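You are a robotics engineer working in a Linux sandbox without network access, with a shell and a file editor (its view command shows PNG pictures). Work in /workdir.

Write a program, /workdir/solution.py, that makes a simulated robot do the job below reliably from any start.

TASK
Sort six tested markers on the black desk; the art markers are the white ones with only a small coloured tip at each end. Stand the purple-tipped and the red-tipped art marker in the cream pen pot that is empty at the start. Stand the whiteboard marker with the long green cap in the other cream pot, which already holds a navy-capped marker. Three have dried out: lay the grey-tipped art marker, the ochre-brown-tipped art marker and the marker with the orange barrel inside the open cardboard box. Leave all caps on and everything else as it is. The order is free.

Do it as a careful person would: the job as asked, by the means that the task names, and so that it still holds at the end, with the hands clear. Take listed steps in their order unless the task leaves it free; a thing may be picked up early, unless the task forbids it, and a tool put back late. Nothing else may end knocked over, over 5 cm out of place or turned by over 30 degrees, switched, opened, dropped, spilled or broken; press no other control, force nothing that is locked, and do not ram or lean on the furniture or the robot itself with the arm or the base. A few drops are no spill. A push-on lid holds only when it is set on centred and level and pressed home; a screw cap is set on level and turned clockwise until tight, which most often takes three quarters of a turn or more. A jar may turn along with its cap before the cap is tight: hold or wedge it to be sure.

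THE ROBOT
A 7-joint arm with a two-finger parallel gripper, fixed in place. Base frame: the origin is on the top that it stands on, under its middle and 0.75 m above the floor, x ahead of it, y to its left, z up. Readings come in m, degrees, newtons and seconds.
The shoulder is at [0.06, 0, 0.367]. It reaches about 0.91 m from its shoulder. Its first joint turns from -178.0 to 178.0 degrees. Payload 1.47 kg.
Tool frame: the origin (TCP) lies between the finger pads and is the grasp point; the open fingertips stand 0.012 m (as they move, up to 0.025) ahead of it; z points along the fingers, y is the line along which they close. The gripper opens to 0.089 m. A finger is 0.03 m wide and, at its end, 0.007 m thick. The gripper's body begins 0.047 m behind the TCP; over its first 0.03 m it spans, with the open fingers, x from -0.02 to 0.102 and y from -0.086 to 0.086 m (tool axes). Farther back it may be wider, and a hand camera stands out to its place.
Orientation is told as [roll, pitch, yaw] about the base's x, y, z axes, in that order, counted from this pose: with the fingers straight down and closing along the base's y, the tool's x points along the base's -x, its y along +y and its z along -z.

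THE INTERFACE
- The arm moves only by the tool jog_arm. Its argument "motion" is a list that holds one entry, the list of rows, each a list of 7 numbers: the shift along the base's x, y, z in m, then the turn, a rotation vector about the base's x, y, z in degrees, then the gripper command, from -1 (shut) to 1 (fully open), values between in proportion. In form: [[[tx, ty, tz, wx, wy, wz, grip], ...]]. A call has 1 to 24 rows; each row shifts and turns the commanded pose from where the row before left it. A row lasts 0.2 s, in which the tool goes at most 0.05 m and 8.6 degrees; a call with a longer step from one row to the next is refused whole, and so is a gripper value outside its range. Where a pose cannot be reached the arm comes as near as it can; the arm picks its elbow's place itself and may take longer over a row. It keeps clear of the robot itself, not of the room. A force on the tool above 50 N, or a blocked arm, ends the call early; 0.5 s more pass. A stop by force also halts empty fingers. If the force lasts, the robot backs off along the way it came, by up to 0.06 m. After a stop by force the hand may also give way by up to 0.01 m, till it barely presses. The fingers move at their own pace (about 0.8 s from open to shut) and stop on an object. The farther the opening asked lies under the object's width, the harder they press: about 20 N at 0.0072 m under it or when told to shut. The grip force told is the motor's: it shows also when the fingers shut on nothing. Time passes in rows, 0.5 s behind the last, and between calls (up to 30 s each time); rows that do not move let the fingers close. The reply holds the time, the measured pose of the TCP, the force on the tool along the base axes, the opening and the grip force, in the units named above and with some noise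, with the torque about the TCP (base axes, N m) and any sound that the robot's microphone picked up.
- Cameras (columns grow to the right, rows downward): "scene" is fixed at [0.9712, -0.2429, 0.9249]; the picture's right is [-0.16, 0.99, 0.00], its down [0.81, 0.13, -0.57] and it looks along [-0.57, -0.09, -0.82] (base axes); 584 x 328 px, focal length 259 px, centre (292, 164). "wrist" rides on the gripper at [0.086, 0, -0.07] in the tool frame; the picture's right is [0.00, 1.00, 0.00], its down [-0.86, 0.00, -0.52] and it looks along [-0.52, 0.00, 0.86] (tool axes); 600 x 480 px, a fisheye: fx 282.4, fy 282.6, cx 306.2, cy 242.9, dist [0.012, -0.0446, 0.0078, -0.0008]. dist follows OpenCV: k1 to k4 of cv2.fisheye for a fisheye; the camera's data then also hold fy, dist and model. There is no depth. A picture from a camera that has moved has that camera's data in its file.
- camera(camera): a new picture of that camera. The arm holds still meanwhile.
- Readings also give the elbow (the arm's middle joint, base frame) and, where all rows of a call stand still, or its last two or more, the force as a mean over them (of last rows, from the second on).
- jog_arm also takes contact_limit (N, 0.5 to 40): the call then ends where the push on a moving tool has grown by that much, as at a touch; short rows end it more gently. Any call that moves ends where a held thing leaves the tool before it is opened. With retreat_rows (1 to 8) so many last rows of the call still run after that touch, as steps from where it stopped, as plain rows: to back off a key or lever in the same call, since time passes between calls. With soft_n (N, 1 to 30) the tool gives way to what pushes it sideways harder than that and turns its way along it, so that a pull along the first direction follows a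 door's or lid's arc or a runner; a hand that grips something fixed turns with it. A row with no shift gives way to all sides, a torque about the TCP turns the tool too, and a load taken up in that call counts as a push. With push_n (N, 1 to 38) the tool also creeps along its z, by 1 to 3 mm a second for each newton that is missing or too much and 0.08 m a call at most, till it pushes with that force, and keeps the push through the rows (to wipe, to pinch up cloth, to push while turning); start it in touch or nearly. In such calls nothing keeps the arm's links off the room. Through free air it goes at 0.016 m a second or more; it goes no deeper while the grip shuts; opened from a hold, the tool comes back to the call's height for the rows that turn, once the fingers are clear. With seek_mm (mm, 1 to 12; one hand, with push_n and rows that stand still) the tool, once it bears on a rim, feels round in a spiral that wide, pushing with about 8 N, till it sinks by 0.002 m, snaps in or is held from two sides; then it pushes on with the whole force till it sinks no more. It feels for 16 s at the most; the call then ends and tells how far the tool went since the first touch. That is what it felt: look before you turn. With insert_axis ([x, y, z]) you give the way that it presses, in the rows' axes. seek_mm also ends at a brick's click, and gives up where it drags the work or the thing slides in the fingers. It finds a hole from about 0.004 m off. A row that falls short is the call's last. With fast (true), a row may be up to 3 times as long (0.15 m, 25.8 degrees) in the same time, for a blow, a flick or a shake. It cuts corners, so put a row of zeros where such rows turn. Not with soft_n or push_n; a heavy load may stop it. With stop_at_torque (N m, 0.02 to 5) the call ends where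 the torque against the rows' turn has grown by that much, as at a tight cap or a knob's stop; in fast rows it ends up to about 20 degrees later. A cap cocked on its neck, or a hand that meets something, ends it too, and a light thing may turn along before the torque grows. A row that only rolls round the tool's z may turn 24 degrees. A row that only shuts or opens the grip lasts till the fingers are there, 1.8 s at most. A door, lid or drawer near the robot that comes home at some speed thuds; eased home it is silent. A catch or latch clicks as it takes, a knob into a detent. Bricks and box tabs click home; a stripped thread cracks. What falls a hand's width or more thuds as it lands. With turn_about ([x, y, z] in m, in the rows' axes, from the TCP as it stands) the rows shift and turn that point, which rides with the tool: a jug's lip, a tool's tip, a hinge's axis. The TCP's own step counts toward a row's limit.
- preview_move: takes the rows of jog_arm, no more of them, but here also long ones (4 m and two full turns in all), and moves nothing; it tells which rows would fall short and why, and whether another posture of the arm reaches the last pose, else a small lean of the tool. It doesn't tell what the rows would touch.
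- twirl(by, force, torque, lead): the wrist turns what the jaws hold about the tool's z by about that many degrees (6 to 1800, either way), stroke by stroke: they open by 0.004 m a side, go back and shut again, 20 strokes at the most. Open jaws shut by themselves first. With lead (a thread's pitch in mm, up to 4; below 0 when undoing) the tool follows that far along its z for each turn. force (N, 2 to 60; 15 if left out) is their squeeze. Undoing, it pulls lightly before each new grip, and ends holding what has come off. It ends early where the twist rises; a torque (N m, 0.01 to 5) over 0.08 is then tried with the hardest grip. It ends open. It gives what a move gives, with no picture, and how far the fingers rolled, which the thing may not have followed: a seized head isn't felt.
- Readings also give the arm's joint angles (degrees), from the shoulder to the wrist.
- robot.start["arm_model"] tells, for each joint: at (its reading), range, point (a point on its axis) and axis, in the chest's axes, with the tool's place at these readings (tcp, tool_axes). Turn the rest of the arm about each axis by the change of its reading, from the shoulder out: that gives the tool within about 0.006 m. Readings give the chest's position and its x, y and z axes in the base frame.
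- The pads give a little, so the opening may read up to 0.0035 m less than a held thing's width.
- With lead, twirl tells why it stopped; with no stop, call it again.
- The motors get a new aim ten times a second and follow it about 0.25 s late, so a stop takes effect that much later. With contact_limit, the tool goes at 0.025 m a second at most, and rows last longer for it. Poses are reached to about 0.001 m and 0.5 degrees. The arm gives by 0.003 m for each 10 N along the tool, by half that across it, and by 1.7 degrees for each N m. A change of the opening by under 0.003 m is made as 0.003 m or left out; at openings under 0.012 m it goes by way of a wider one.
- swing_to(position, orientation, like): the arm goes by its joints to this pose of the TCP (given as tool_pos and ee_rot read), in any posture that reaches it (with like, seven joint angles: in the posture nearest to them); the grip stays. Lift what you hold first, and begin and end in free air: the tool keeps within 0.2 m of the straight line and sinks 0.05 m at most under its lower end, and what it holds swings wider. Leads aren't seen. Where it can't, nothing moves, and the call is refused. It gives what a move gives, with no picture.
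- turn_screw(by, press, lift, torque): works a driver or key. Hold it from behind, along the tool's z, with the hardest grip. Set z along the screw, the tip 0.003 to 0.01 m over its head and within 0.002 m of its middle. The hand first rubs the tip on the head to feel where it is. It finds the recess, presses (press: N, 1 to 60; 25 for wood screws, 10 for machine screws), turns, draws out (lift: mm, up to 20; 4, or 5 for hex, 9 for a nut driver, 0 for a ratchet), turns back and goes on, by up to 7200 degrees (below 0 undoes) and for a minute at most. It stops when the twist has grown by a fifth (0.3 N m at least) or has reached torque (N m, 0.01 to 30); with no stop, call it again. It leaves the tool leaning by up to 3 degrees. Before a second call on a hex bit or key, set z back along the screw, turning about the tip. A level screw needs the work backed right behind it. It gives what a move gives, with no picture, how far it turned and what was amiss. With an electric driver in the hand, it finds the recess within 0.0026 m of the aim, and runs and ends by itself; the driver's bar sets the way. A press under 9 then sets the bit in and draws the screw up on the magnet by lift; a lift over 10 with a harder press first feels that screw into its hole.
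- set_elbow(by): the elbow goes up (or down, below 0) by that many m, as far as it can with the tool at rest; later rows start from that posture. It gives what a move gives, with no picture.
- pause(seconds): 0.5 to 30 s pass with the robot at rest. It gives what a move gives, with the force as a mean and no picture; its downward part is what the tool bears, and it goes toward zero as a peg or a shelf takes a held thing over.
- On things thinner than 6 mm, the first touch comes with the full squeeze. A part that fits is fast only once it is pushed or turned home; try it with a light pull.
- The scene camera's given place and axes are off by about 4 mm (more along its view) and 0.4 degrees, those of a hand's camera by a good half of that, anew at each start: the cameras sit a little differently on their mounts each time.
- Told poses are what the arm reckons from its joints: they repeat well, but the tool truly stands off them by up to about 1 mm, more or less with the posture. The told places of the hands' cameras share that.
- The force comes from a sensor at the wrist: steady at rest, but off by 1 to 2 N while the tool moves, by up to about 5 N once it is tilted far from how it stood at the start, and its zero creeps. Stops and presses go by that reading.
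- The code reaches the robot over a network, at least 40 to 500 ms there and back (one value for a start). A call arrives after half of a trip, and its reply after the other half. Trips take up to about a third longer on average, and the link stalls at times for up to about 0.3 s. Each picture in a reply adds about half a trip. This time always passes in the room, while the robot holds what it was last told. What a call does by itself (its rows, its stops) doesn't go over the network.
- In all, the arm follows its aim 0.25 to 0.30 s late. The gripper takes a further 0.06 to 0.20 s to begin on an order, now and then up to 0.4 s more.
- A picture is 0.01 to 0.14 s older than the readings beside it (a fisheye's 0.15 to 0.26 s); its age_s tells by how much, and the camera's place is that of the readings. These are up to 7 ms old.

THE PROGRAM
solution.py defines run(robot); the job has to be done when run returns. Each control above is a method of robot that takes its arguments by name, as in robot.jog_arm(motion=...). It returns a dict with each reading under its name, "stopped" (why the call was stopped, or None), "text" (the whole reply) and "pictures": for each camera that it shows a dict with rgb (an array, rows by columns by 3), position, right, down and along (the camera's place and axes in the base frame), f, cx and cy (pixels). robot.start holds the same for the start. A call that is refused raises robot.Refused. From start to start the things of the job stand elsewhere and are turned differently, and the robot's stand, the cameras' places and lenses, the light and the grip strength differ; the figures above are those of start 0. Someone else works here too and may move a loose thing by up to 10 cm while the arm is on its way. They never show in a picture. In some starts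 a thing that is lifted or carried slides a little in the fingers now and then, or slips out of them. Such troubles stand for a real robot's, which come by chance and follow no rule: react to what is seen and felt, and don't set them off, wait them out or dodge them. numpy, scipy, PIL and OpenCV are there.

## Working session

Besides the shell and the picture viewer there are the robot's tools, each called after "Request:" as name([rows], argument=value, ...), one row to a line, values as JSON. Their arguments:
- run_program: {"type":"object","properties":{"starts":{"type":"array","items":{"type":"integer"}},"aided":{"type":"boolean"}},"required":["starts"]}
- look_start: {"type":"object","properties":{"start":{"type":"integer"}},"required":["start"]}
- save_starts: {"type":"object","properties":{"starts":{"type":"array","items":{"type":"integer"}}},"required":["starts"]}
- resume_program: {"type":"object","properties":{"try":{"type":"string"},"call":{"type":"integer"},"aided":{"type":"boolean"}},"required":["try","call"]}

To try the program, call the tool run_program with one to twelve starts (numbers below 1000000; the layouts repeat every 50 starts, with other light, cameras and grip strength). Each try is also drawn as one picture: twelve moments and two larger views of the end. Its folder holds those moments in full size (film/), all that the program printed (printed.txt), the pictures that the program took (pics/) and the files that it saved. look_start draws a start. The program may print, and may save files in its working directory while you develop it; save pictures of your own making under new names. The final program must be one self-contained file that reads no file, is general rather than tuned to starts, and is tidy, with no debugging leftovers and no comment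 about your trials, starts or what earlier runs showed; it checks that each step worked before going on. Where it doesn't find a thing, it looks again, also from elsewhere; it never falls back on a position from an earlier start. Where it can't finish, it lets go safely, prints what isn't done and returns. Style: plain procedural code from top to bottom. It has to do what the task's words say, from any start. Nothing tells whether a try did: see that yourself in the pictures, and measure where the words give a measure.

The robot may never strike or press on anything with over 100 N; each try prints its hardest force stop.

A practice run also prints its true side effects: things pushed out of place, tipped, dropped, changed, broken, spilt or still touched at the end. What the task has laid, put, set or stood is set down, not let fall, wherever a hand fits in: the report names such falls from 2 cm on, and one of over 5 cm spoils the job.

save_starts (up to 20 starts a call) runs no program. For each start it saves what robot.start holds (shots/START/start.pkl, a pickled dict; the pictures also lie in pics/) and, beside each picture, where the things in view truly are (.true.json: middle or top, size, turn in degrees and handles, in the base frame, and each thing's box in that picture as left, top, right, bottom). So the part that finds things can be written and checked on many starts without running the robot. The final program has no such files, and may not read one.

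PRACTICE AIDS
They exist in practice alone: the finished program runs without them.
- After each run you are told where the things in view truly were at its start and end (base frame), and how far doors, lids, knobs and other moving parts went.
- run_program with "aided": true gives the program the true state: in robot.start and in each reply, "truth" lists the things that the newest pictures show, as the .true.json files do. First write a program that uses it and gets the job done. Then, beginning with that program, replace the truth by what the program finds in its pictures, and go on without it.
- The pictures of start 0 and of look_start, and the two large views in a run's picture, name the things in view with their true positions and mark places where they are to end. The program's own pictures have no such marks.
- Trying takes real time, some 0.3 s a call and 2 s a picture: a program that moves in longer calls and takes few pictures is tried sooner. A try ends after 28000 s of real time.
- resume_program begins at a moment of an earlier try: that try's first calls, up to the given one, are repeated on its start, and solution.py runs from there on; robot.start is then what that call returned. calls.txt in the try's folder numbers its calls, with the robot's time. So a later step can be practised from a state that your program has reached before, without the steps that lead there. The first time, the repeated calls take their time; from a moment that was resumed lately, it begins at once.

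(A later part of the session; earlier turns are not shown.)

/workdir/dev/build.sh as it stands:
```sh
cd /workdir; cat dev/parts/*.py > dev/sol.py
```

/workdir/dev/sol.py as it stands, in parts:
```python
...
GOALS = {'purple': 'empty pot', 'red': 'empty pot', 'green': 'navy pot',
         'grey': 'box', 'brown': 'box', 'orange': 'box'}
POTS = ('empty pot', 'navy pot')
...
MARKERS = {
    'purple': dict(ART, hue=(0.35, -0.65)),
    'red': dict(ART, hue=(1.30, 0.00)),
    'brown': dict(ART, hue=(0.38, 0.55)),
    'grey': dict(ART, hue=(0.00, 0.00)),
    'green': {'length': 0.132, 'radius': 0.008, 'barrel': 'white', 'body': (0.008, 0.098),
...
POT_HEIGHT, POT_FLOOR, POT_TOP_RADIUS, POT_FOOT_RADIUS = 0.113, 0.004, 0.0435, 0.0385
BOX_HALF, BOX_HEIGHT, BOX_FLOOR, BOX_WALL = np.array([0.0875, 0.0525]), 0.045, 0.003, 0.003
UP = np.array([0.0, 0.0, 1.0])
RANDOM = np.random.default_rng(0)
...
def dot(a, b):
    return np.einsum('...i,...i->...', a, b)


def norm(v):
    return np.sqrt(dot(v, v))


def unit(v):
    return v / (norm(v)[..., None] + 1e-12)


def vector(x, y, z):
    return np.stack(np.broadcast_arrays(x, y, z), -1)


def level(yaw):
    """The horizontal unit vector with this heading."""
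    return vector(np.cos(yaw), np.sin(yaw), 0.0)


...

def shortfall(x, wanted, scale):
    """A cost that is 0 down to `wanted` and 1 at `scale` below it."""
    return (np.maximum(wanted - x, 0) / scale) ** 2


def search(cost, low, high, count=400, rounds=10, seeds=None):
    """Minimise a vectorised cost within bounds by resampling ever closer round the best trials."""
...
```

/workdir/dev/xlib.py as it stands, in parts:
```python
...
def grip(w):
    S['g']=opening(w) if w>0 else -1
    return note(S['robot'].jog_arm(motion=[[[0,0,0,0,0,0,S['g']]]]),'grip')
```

View /workdir/view/a.png

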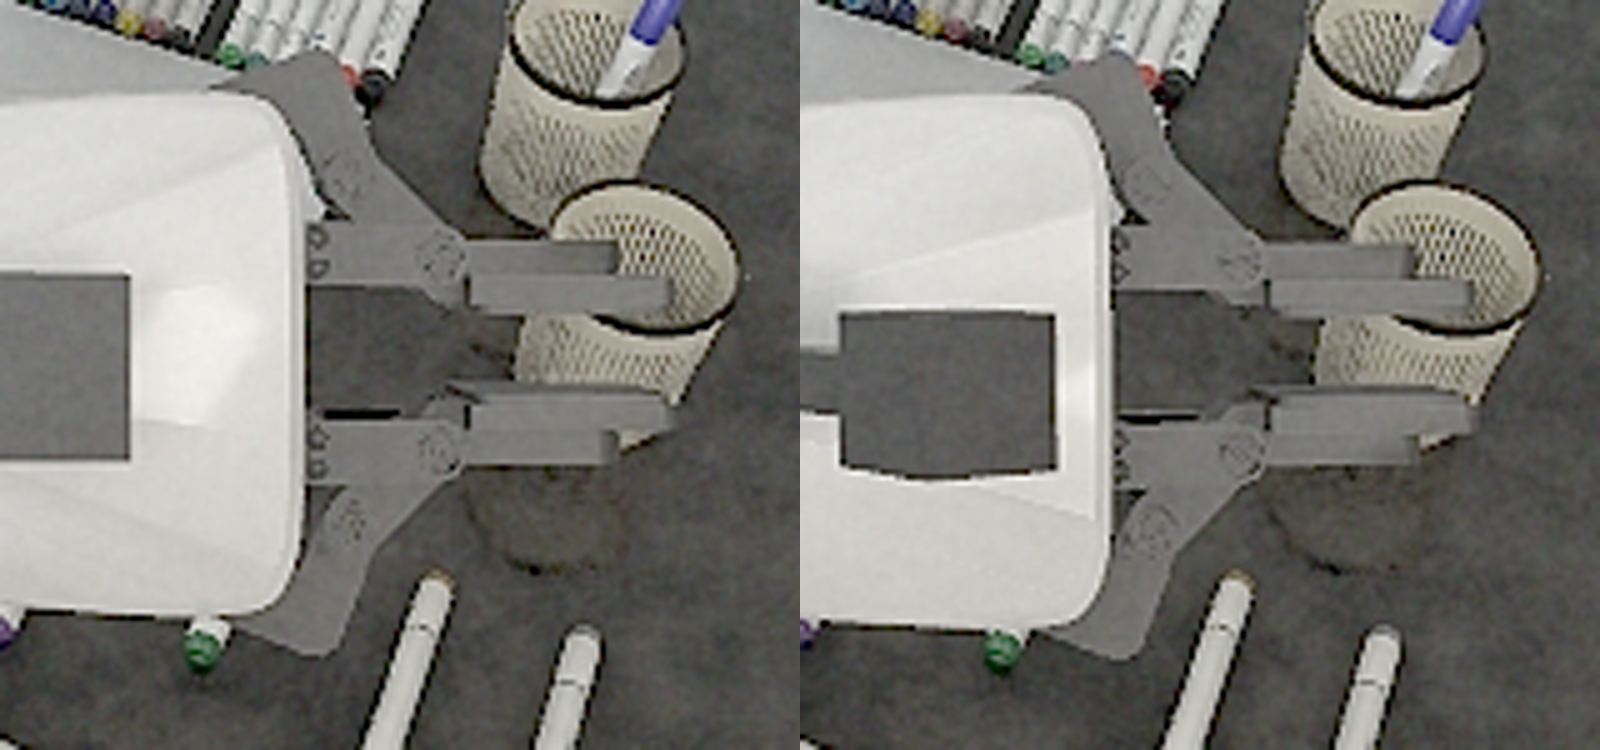

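```bash
cd /workdir; python3 - <<'E'
import re
s=open('dev/parts/0_head.py').read()
s=s.replace('''def shortfall(x, wanted, scale):
    """A cost that is 0 down to `wanted` and 1 at `scale` below it."""
    return (np.maximum(wanted - x, 0) / scale) ** 2
''','''def frame(first, second):
    """Orthonormal axes (as columns) that keep the first direction and come closest to the second."""
    third = unit(np.cross(first, second))
    return np.stack(np.broadcast_arrays(first, np.cross(third, first), third), -1)


def carried(position, axes, points):
    """Points given in the tool frame, in the base frame."""
    return position[..., None, :] + points @ np.swapaxes(axes, -1, -2)


def shortfall(room, wanted):
    """A cost that is 0 with the wanted room to spare, 1 with half of it and 16 with none."""
    lack = 2 * np.maximum(1 - room / wanted, 0)
    return np.minimum(lack ** 4, 32 * lack)
''')
open('dev/parts/0_head.py','w').write(s)
E
cat > dev/parts/3_arm.py <<'E'
# ---------------------------------------------------------------- the arm and the room it needs

SHOULDER = np.array([0.06, 0.0, 0.367])
UPPER_ARM, FOREARM, HAND = np.array([[0.0525, 0, 0.293], [-0.0775, 0, 0.3425], [-0.076, 0, 0.2468]])
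LOWEST_JOINTS, HIGHEST_JOINTS = np.radians([[-175, -116, -175, 0, -175, -80, -175], [175, 118, 175, 176, 175, 125, 175]])
CAMERA_PLACE, CAMERA_PITCH = np.array([0.086, 0.0, -0.07]), np.radians(31)
WIDE_OPEN, PICK_OPENING, FINGER_REACH, FINGER_HALF, FINGER_THICK = 0.089, 0.032, 0.025, 0.015, 0.007

# Balls that cover a finger (behind its tip, off its face, radius) and the hand (x, y, z, radius).
FINGER_BALLS = np.array([[0.0035, 0.0035, 0.0035], [0.009, 0.0035, 0.0035], [0.017, 0.007, 0.007], [0.027, 0.007, 0.007],
                         [0.037, 0.007, 0.007], [0.050, 0.013, 0.009], [0.061, 0.024, 0.010], [0.072, 0.040, 0.013]])
HAND_BALLS = np.array([[0, y, z, r] for y in (-0.028, 0, 0.028) for z, r in ((-0.073, 0.033), (-0.10, 0.038), (-0.135, 0.042))]
                      + [[0.093, 0, -0.082, 0.029], [0.062, 0, -0.108, 0.018], [-0.043, 0, -0.102, 0.030],
                         [0, 0, -0.18, 0.05], [0, 0, -0.225, 0.056], [0, 0, -0.27, 0.056]])


def chain_of(joints):
    """The elbow, the wrist, the TCP and the tool's axes for each set of joint angles."""
    upper = Rotation.from_euler('ZYZ', joints[:, :3])
    fore = upper * Rotation.from_euler('Y', joints[:, 3:4])
    hand = fore * Rotation.from_euler('ZY', joints[:, 4:6])
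    elbow = SHOULDER + upper.apply(UPPER_ARM)
    wrist = elbow + fore.apply(FOREARM)
    return elbow, wrist, wrist + hand.apply(HAND), (hand * Rotation.from_euler('Z', joints[:, 6:] + np.pi)).as_matrix()


def angle_about(axis, start, end):
    return np.arctan2(dot(axis, np.cross(start, end)), dot(start, end))


def joints_for(position, axes):
    """The easiest elbow-up posture for each tool pose, and how strained it is."""
    fingers = axes[:, None, :, 2]
    flange = position[:, None] - HAND[2] * fingers
    sides = frame(fingers, SHOULDER - flange)
    swivel = np.radians([0, 3, -3, 7, -7, 12, -12, 20, -20, 32, -32, 48, -48, 70, -70, 95, -95, 125, -125, 160, -160, 180])
    offset = np.cos(swivel)[:, None] * sides[..., 1] + np.sin(swivel)[:, None] * sides[..., 2]
    wrist_axis, span = np.cross(fingers, offset), flange - HAND[0] * offset - SHOULDER
    upper, fore, stretch = norm(UPPER_ARM), norm(FOREARM), norm(span)
    lift = np.arccos(np.clip((upper ** 2 + stretch ** 2 - fore ** 2) / (2 * upper * stretch), -1, 1))
    dip = np.arccos(np.clip((fore ** 2 + stretch ** 2 - upper ** 2) / (2 * fore * stretch), -1, 1))
    upper_angle = (lift + np.arctan(UPPER_ARM[0] / UPPER_ARM[2]))[..., None]
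    fore_angle = (dip - np.arctan(FOREARM[0] / FOREARM[2]))[..., None]
    line, toward, aside = np.moveaxis(frame(unit(span), wrist_axis), -1, 0)
    lean = -(dot(line, wrist_axis) / dot(toward, wrist_axis))[..., None] / np.tan(fore_angle)
    under = np.clip(lean, -1, 1) * toward - np.sqrt(np.maximum(1 - lean ** 2, 0)) * aside * np.sign(aside[..., 2:])
    upper_axis = np.cos(upper_angle) * line - np.sin(upper_angle) * under
    fore_axis = np.cos(fore_angle) * line + np.sin(fore_angle) * under
    elbow_axis = np.cross(line, under)
    shoulder_axis = unit(np.cross(UP, upper_axis))
    shoulder_axis *= np.sign(dot(shoulder_axis, elbow_axis))[..., None]
    joints = np.stack([angle_about(UP, np.array([0.0, 1.0, 0.0]), shoulder_axis),
                       angle_about(shoulder_axis, UP, upper_axis),
                       angle_about(upper_axis, shoulder_axis, elbow_axis),
                       (upper_angle + fore_angle)[..., 0],
                       angle_about(fore_axis, elbow_axis, wrist_axis),
                       angle_about(wrist_axis, fore_axis, fingers),
                       angle_about(fingers, -wrist_axis, axes[:, None, :, 1])], -1)
    elbow = SHOULDER + upper * (np.cos(lift)[..., None] * line - np.sin(lift)[..., None] * under)
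    strain = (shortfall(upper + fore + 0.002 - stretch, 0.012) + shortfall(1 - np.abs(lean[..., 0]), 0.05)
              + shortfall(np.minimum(joints - LOWEST_JOINTS, HIGHEST_JOINTS - joints), 0.3).sum(-1)
              + shortfall(elbow[..., 0] - 0.03, 0.04) + 0.5 * (1 + under[..., 2])
              + 0.15 * (joints[..., 2] ** 2 + joints[..., 4] ** 2))
    best = np.arange(len(joints)), strain.argmin(1)
    return joints[best], strain[best]


def arm_balls(joints, opening):
    """Centres and radii of balls that cover the fingers, the hand and the forearm."""
    elbow, wrist, position, axes = chain_of(joints)
    behind, off, radius = FINGER_BALLS.T
    fingers = [np.c_[x * (FINGER_HALF - radius), y * (opening / 2 + off), FINGER_REACH - behind, radius]
               for x in (-1, 0, 1) for y in (-1, 1)]
    balls = np.vstack(fingers + [HAND_BALLS])
    forearm = wrist[:, None] + np.linspace(0, 1, 5)[:, None] * (elbow - wrist)[:, None]
    return np.hstack([carried(position, axes, balls[:, :3]), forearm]), np.append(balls[:, 3], np.full(5, 0.065))


def marker_balls(name, ends):
    radius = MARKERS[name]['radius']
    stations = np.linspace(radius, MARKERS[name]['length'] - radius, 13)[:, None]
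    return ends[..., :1, :] + stations * unit(ends[..., 1:, :] - ends[..., :1, :]), radius


def outside(*excesses):
    """The signed distance from a solid, from how far a point lies beyond each of its bounds."""
    return np.sqrt(sum(np.maximum(e, 0) ** 2 for e in excesses)) + np.minimum(np.max(excesses, 0), 0)


def distance_to(name, place, points):
    """How far points are from the walls of a pot or of the box, or from a marker."""
    if name in POTS:
        wall = np.interp(points[..., 2], [0, POT_HEIGHT], [POT_FOOT_RADIUS, POT_TOP_RADIUS])
        return outside(np.abs(norm(points[..., :2] - place) - wall) - 0.002, points[..., 2] - POT_HEIGHT)
    if name == 'box':
        local = np.abs((points - [*place[:2], 0]) @ frame(level(place[2]), UP))[..., ::2] - BOX_HALF + BOX_WALL / 2
        return outside(np.abs(outside(local[..., 0], local[..., 1])) - BOX_WALL / 2, points[..., 2] - BOX_HEIGHT)
    along = unit(place[1] - place[0])
    stations = np.clip(dot(points - place[0], along), 0.004, MARKERS[name]['length'] - 0.004)
    return norm(points - place[0] - stations[..., None] * along) - MARKERS[name]['radius']


def room_for(world, centres, radii, ignore=None):
    """The least gap between each trial's balls and the robot's stand or the things on the desk."""
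    x, y, z = np.moveaxis(centres, -1, 0)
    gaps = np.minimum(outside(np.abs(x) - 0.145, np.abs(y - 0.04) - 0.175, z - 0.105), np.hypot(x + 0.085, y - 0.16) - 0.035)
    low = z - radii < 0.22
    for name, place in world.items():
        near = low & (norm(centres[..., :2] - middle_of(place)[:2]) - radii < 0.16)
        if name != ignore and near.any():
            gaps[near] = np.minimum(gaps[near], distance_to(name, place, centres[near]))
    return (gaps - radii).min(-1)


def middle_of(place):
    """The point on the desk under the middle of a thing."""
    return np.append(np.atleast_2d(place)[:, :2].mean(0), 0.0)


def crowding(job, centres, radii, margin, floor=0.0, ignore=None):
    """A cost for an arm that comes too near to things, the desk, its own column or the unseen room."""
    heights = centres[..., 2] - radii
    fingers = radii < 0.015
    column = outside(norm(centres[:, :-4, :2] - SHOULDER[:2]) - 0.075, centres[:, :-4, 2] - 0.45) - radii[:-4]
    beyond = (centres[:, ~fingers, :2] @ job['fence'][:, :2].T + job['fence'][:, 2]).max(-1) + radii[~fingers]
    return (shortfall(room_for(job['world'], centres, radii, ignore), margin)
            + shortfall(heights[:, fingers].min(1) - floor + 0.002, margin / 2)
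            + shortfall(heights[:, ~fingers].min(1) - 0.015, 0.02)
            + shortfall(column.min(1), 0.03) + shortfall(0.24 - beyond.max(1), 0.05))


def fence_round(points):
    """The edges of the area that these points span. The arm keeps close to it, away from walls."""
    corners = np.array(points)[:, None, :2] + 0.001 * level(np.arange(8) * np.pi / 4)[:, :2]
    normals = level(np.arange(16) * np.pi / 8)[:, :2]
    return np.c_[normals, -(corners.reshape(-1, 2) @ normals.T).max(0)]


E
cat > dev/parts/4_plan.py <<'E'
# ---------------------------------------------------------------- choosing poses

FEASIBLE = 14.0
PICK_LIFT, TRAVEL_MARGIN, CLOSE_MARGIN = 0.11, 0.04, 0.008


def present_joints(job):
    return np.radians(job['reading']['joint angles'])


def travel_cost(job, joints):
    """The cost of passing through these postures with what the hand holds."""
    cost = crowding(job, *arm_balls(joints, job['opening']), TRAVEL_MARGIN, 0.05, job['held'])
    if job['held']:
        centres, radius = marker_balls(job['held'], carried(*chain_of(joints)[2:], job['in hand']))
        room = np.minimum(room_for(job['world'], centres, radius, job['held']), centres[..., 2].min(1) - 0.03)
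        cost += shortfall(room, TRAVEL_MARGIN)
    return cost


def stroke_cost(job, position, axes, lift, opening, floor, ignore):
    """The cost of coming straight down to a tool pose from `lift` above it."""
    (joints, strain), (top_joints, top_strain) = joints_for(position, axes), joints_for(position + lift, axes)
    centres, radii = arm_balls(joints, opening)
    crowded = [crowding(job, centres + share * lift[..., None, :], radii, CLOSE_MARGIN, floor, ignore)
               for share in (0, 0.15, 0.5, 1)]
    return np.maximum(strain, top_strain) + np.max(crowded, 0) + shortfall(3 - np.abs(joints - top_joints)[:, 3:].max(1), 1.5)


def grip_pose(name, ends, grips):
    """Tool poses for grips (tilt along the marker, distance from its second end, roll about it).

    The first end points to the camera's side, and the fingertips stop just short of the surface.
    """
    tilt, station, roll = (grips[:, k:k + 1] for k in range(3))
    along, above, aside = frame(unit(ends[0] - ends[1]), UP).T
    above = np.cos(roll) * above + np.sin(roll) * aside
    fingers, camera_side = np.sin(tilt) * along - np.cos(tilt) * above, np.cos(tilt) * along + np.sin(tilt) * above
    depth = MARKERS[name]['radius'] - 0.0012 - (PICK_OPENING / 2 + FINGER_THICK) * np.tan(np.abs(roll))
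    corner = -0.011 * np.clip(tilt / 0.35, -1, 1)
    reach = FINGER_REACH - (depth - (FINGER_HALF - np.abs(corner)) * np.sin(np.abs(tilt))) / np.cos(tilt)
    position = ends[1] + station * along - corner * camera_side - reach * fingers
    return position, np.stack([camera_side, np.cross(fingers, camera_side), fingers], -1)


def grip_bounds(name, goal):
    length = MARKERS[name]['length']
    if goal in POTS:
        return [0.45, 0.016, -0.13], [0.95, 0.034, 0.13]
    return [-0.35, 0.3 * length, -0.13], [0.8, 0.7 * length, 0.13]


def grip_cost(job, name, goal, ends, grips):
    position, axes = grip_pose(name, ends, grips)
    tilt, station = (0.7, 0.025) if goal in POTS else (0.1, MARKERS[name]['length'] / 2)
    liking = ((grips - [tilt, station, 0]) / [0.5, 0.03, 0.07]) ** 2
    return liking.sum(1) + stroke_cost(job, position, axes, PICK_LIFT * UP, PICK_OPENING, 0.0, name)


def rest_bounds(goal, half):
    """Bounds for the settings of `rest_pose`, with the hand's heading in one half of the circle."""
    if goal in POTS:
        return [-0.028, -0.028, half - 1.7, 0, -0.028, -0.028], [0.028, 0.028, half + 1.7, 0.03, 0.028, 0.028]
    if goal == 'box':
        return [-0.002, -0.04, half - 0.04, 0, -0.8], [0.002, 0.04, half + 0.04, 0.04, 0.8]
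    return [-0.06, -0.06, half - 1.7, 0, -0.3], [0.06, 0.06, half + 1.7, 0.02, 0.3]


def rest_pose(job, name, goal, in_hand, settings):
    """The tool pose that holds a marker at its goal, and the lift that leads down to it.

    Settings are two offsets from the goal's middle, a heading, the gap left under the marker, and
    either its offsets at a pot's rim or the hand's roll about a lying marker.
    """
    heading, gap = settings[:, 2], settings[:, 3:4]
    if goal in POTS:
        in_hand = np.where((norm(in_hand[:, 0]) > norm(in_hand[:, 1]))[:, None, None], in_hand, in_hand[:, ::-1])
        along = unit(vector(*(settings[:, 4:] - settings[:, :2]).T, POT_HEIGHT))
        first = vector(*(job['world'][goal] + settings[:, :2]).T, POT_FLOOR + 0.001) + gap * along
        across, lift = level(heading), (0.18 - gap) * along
    else:
        x, y, yaw = job['world']['box'] if goal == 'box' else job['picked at']
        along, roll = level(yaw + heading), settings[:, 4:]
        middle = [x, y, floor_of(goal) + MARKERS[name]['radius']] + settings[:, :1] * level(yaw) + settings[:, 1:2] * level(yaw + np.pi / 2)
        first = middle + gap * UP - along * MARKERS[name]['length'] / 2
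        across = np.cross(UP, along) * np.sign(in_hand[:, 0, :1] - in_hand[:, 1, :1])
        across, lift = np.cos(roll) * across + np.sin(roll) * UP, (0.10 - gap) * UP
    axes = frame(along, across) @ np.swapaxes(frame(unit(in_hand[:, 1] - in_hand[:, 0]), np.array([0.0, 1.0, 0.0])), 1, 2)
    return first - np.einsum('nij,nj->ni', axes, in_hand[:, 0]), axes, lift


def floor_of(goal):
    return BOX_FLOOR if goal == 'box' else 0.0


def release_opening(name):
    return 2 * MARKERS[name]['radius'] + 0.007


def rest_cost(job, name, goal, in_hand, settings):
    position, axes, lift = rest_pose(job, name, goal, in_hand, settings)
    centres, radius = marker_balls(name, carried(position, axes, in_hand))
    room = np.min([room_for(job['world'], centres + share * lift[:, None], radius, name) for share in (0, 0.2, 0.45)], 0)
    cost = (stroke_cost(job, position, axes, lift, release_opening(name), floor_of(goal), name)
            + (settings[:, 3] / 0.011) ** 2)
    more_to_come = sum(GOALS[other] == goal and other not in job['done'] for other in GOALS) > 1
    if goal in POTS:
        return cost + shortfall(room, 0.014) + (norm(settings[:, 4:] - settings[:, :2]) / 0.05) ** 2
    if goal == 'box':
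        return cost + shortfall(room, 0.008) + (settings[:, 4] / 0.6) ** 2 + more_to_come * (0.04 - np.abs(settings[:, 1])) / 0.015
    return cost + shortfall(room, 0.025) + (norm(settings[:, :2]) / 0.04) ** 2


def plan_rest(job, name, goal):
    """The best settings to put the held marker down at a goal, and their cost."""
    in_hand = job['in hand'][None]
    return min((search(lambda settings: rest_cost(job, name, goal, in_hand, settings), *rest_bounds(goal, half))
                for half in (0, np.pi)), key=lambda plan: plan[1])


def plan_grip(job, name, goal):
    """The grip that best serves both picking a marker up and putting it at its goal.

    Returns which way round the marker is taken (1 or -1), the grip and the cost.
    """
    plans = []
    for way, half in ((1, 0), (1, np.pi), (-1, 0), (-1, np.pi)):
        ends = job['world'][name][::way]

        def cost(trials):
            position, axes = grip_pose(name, ends, trials[:, :3])
            in_hand = (ends - position[:, None]) @ axes
            return grip_cost(job, name, goal, ends, trials[:, :3]) + rest_cost(job, name, goal, in_hand, trials[:, 3:])

        best, total = search(cost, *np.hstack([grip_bounds(name, goal), rest_bounds(goal, half)]), count=200)
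        plans.append((way, best[:3], total + 1.5 * (name == 'green' and way < 0)))
    return min(plans, key=lambda plan: plan[2])


def rake_pose(name, ends, tilt, pull):
    """Tool poses that lean out over a marker with the fingertips on its far side, drawn in by `pull`."""
    outward = unit(np.cross(ends[1] - ends[0], UP))
    outward *= np.sign(dot(outward, ends.mean(0) - SHOULDER))
    tilt, pull = np.reshape(tilt, (-1, 1)), np.reshape(pull, (-1, 1))
    fingers, camera_side = np.sin(tilt) * outward - np.cos(tilt) * UP, np.cos(tilt) * outward + np.sin(tilt) * UP
    beyond = MARKERS[name]['radius'] / np.cos(tilt) + 0.005 * np.tan(tilt) - pull
    edge = middle_of(ends) + beyond * outward + 0.002 * UP
    position = edge + FINGER_HALF * camera_side - FINGER_REACH * fingers
    return position, np.stack([camera_side, np.cross(fingers, camera_side), fingers], -1), outward


def plan_rake(job, name):
    """The tilt, the gap behind the marker and the pull that bring it within easy reach, and the cost."""
    ends = job['world'][name]

    def cost(trials):
        tilt, gap, pull = trials.T
        position, axes, outward = rake_pose(name, ends, tilt, -gap)
        drawn = ends - pull[:, None, None] * outward
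        room = np.min([room_for(job['world'], *marker_balls(name, ends + share * (drawn - ends)), name)
                       for share in (0.25, 0.5, 0.75, 1)], 0)
        too_far = np.maximum(norm(drawn.mean(1)[:, :2] - SHOULDER[:2]) - 0.68, 0)
        return (0.3 * stroke_cost(job, position, axes, 0.06 * UP - 0.01 * outward, PICK_OPENING, 0.0, name) + tilt ** 2
                + shortfall(gap + 0.004, 0.012) + shortfall(room, 0.02) + (too_far / 0.04) ** 2 + pull)

    return search(cost, [0.1, 0.0, 0.03], [1.0, 0.008, 0.18], count=200)


def plan_look(job, target, distance, slant):
    """A tool pose whose camera sees the target from about that far, as near to above it as `slant` asks."""
    def pose(trials):
        sight, pitch = unit(vector(trials[:, 0], trials[:, 1], -1.0)), CAMERA_PITCH - trials[:, 3]
        ray = vector(-np.sin(pitch), 0.0, np.cos(pitch))
        axes = frame(sight, level(trials[:, 2])) @ np.swapaxes(frame(ray, np.array([0.0, 1.0, 0.0])), 1, 2)
        return target - trials[:, 4:] * sight - axes @ CAMERA_PLACE, axes

    def cost(trials):
        joints, strain = joints_for(*pose(trials))
        liking = ((trials[:, [0, 1, 3, 4]] - [*slant[:2], 0.2, distance]) / [0.2, 0.2, 0.15, 0.2 * distance]) ** 2
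        return strain + travel_cost(job, joints) + liking.sum(1) + 0.05 * ((joints - present_joints(job)) ** 2).sum(1)

    best, _ = search(cost, [-1.2, -1.2, -4, 0, 0.7 * distance], [1.2, 1.2, 4, 0.45, 1.6 * distance], count=200)
    return [part[0] for part in pose(best[None])]


def plan_path(job, goal):
    """The postures to swing through to a goal posture: straight there, or by way of one between."""
    start, shares = present_joints(job), np.linspace(0.1, 1, 10)[:, None]

    def cost(detours):
        via = np.clip((start + goal) / 2 + detours, LOWEST_JOINTS + 0.1, HIGHEST_JOINTS - 0.1)[:, None]
        path = np.hstack([start + shares * (via - start), via + shares * (goal - via)])
        return travel_cost(job, path.reshape(-1, 7)).reshape(len(path), -1).mean(1) + 0.5 * norm(detours)

    straight = np.zeros((1, 7))
    if cost(straight)[0] < 0.1:
        return [goal]
    detour, _ = search(cost, np.full(7, -0.7), np.full(7, 0.7), count=50, seeds=straight)
    return [(start + goal) / 2 + detour, goal] if detour.any() else [goal]


E
sh dev/build.sh
cat > dev/t_plan.py <<'E'
import sys,time;sys.path.insert(0,'/workdir/dev')
from sol import *;import sol,data
np.set_printoptions(precision=2,suppress=True,linewidth=220)
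def navy(t):
    p=data.pot(t,'back');a=np.radians(t['back pen pot']['yaw']+40);d=level(a)
    f=np.array([*p,0.008])-0.028*d;return np.array([f,f+0.14*unit(0.0635*d+0.105*UP)])
def mkjob(i):
    s,t=data.start(i)
    w={'empty pot':data.pot(t,'front'),'navy pot':data.pot(t,'back'),'box':data.box(t),'navy':navy(t)}
    for n in GOALS:w[n]=data.ends(t,n)
    job={'world':w,'reading':s,'held':None,'opening':0.089,'done':set()}
    job['fence']=fence_round([SHOULDER]+[middle_of(p) for p in w.values()])
    return job
if __name__=='__main__':
  q=RANDOM.uniform([-1,-0.3,-0.5,0.6,-1,-0.5,-2.5],[1,1,0.5,2.5,1,1.8,2.5],(500,7));_,_,p,R=chain_of(q)
  t0=time.time();q2,c=joints_for(p,R);_,_,p2,R2=chain_of(q2);print('ik',time.time()-t0,np.percentile(norm(p-p2),[50,90,99]),np.abs(R-R2).max((1,2))[c<14].max(),np.percentile(c,[50,90,99]))
  for i in map(int,sys.argv[1:]):
    job=mkjob(i);w=job['world'];print('start',i)
    for n in sorted(GOALS,key=lambda n:norm(middle_of(w[n])[:2]-SHOULDER[:2])):
        t0=time.time();g=GOALS[n];way,grip,c=plan_grip(job,n,g)
        if c>FEASIBLE:
            r,rc=plan_rake(job,n);print('   cost %.0f rake'%c,r*[57.3,1e3,1e3],'%.1f'%rc);w[n]=w[n]-r[2]*rake_pose(n,w[n],0,0)[2];way,grip,c=plan_grip(job,n,g)
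        p,R=grip_pose(n,w[n][::way],grip[None]);job['in hand']=((w[n]-p[0])@R[0]);t1=time.time()
        st,c2=plan_rest(job,n,g);p2,R2,l=rest_pose(job,n,g,job['in hand'][None],st[None]);w[n]=carried(p2[0],R2[0],job['in hand']);job['done'].add(n)
        sc=[1e3,1e3,57.3,1e3]+([1e3,1e3] if g in POTS else [57.3])
        print('  %-6s %2d'%(n,way),np.round(grip*[57.3,1e3,57.3]),'%.1f'%c,np.round(np.degrees(joints_for(p,R)[0][0])),'|',np.round(st*sc),'%.1f'%c2,np.round(np.degrees(joints_for(p2,R2)[0][0])),'%.1fs %.1fs'%(t1-t0,time.time()-t1))
E
python3 dev/t_plan.py 2 13 12
```

```text
ik 0.020071983337402344 [0. 0. 0.] 6.5146499306223404e-12 [0.11 0.42 1.5 ]
start 2
  orange -1 [10. 73. -0.] 1.6 [ -3.  40.  11. 119.  10.  21. -94.] | [ -2.  21.   0.   3. -14.] 1.6 [  15.   17.    6.  160.    4.   20. -120.] 2.8s 1.4s
  purple  1 [39. 26. -0.] 0.1 [ 35.  65. -16.  73. -23.  63. 130.] | [ 14.   8. 112.   0.  14.   9.] 0.0 [ 14.  70.   7.  64.  13.  -4. 158.] 2.9s 1.6s
  red     1 [39. 22. -0.] 0.1 [-12.  51.   2. 125.  -8. -35.  -2.] | [-11.  -6. 111.   0. -10.  -5.] 0.0 [ 12.  64.  10.  76.  12. -11. 158.] 2.8s 1.6s
  green  -1 [50. 27.  1.] 3.9 [ -16.   82.   13.   44.   37.   72. -120.] | [ 20. -10.  86.   9.  21. -11.] 2.1 [  36.   78.  -16.   40.  -18.   31. -126.] 3.0s 1.7s
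   cost 107 rake [19.98  6.94 79.99] 0.2
  brown  -1 [18. 71. -0.] 1.9 [  -6.   68.    6.   61.   16.   52. -103.] | [ -1. -19.   2.   2.   2.] 1.6 [ -21.   22.   35.  161.   17.    9. -143.] 6.1s 1.5s
   cost 478 rake [ 50.2    2.27 149.79] 3.2
  grey    1 [10. 74. -1.] 3.4 [  7.  69.  -4.  59.  -7.  54. 100.] | [  0.   6. 181.  19. -13.] 3.4 [  17.   14.    6.  159.    4.   23. -118.] 6.1s 1.7s
start 13
  grey    1 [16. 71.  1.] 4.3 [ 29.  31.  20. 154.  -8. -14. -37.] | [  2. -14.   0.  13. -26.] 4.0 [30. 84. -9. 39.  0. 27. 78.] 3.0s 1.6s
  brown  -1 [21. 69. -2.] 5.2 [ 61.  37.  -6. 119. -10.  43. 153.] | [  2.  14. 182.  16. -15.] 4.6 [ 33.  81. -11.  41.  -8.  38.  83.] 3.0s 1.8s
  green   1 [40. 17. -0.] 1.5 [-44.  58.  49. 144.  -4.  -2. -97.] | [-21.   7. -95.   3. -24.  11.] 1.1 [ -3.  25.  -1. 124.  -0.  78.   2.] 3.0s 1.5s
  purple -1 [39. 25. -0.] 0.1 [ 54.  68. -12.  64. -14.  78. 143.] | [  0.  -5. -62.   0.   1.  -5.] 0.0 [ 28.  29.  -0. 119.  -0.  83.  -0.] 2.9s 1.6s
  red     1 [28. 19. -0.] 0.5 [  33.   78.    7.   42.    9.   84. -147.] | [  3.  19. -10.   3.   3.  19.] 0.2 [ 61.  33.  -6. 118. -20.  87. -15.] 2.7s 1.6s
  orange -1 [10. 66.  0.] 10.0 [ 35.  54.  -7.  88.  -5.  44. 125.] | [  2. -13. 180.  33. -26.] 9.8 [27. 81. -1. 41. -0. 30. 72.] 2.9s 1.7s
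start 12
  orange -1 [ 9. 69. -0.] 1.6 [ -7.  31.  15. 140.   9.   9. -93.] | [  1. -20. 182.   2. -10.] 1.5 [   3.   18.   -9.  160.   -4.   15. -143.] 2.8s 1.4s
  purple  1 [44. 25. -0.] 0.1 [ 40.  53. -12.  98. -32.  59. 144.] | [ 14.   5. 101.   0.  15.   4.] 0.0 [  25.   48.  -13.  106.  -10.  -20. -159.] 2.9s 1.6s
  red     1 [39. 22.  0.] 0.2 [-18.  48.   6. 143.  -7. -49.  -9.] | [-14.   0. 105.   0. -12.  -2.] 0.1 [  24.   47.  -14.  114.  -14.  -32. -159.] 2.9s 1.6s
  green   1 [44. 22.  3.] 2.6 [ 40.  66. -20.  74. -23.  64. 134.] | [ 20.  -9.  72.   7.  23. -14.] 1.5 [ 53.  60. -26.  76. -34.  27. -88.] 2.8s 1.5s
  brown   1 [12. 75. -1.] 1.6 [ 11.  64.  -8.  68.  -6.  50. 101.] | [ 2. 19. -1.  1.  3.] 1.5 [ -29.   20.   20.  160.   10.   10. -159.] 2.9s 1.6s
  grey   -1 [11. 70. -4.] 4.2 [ -5.  80.  12.  39.   0.  57. -94.] | [  2.   5. 179.  17.   2.] 2.7 [ -38.   15.   26.  162.    4.   13. -157.] 2.8s 1.6s
```

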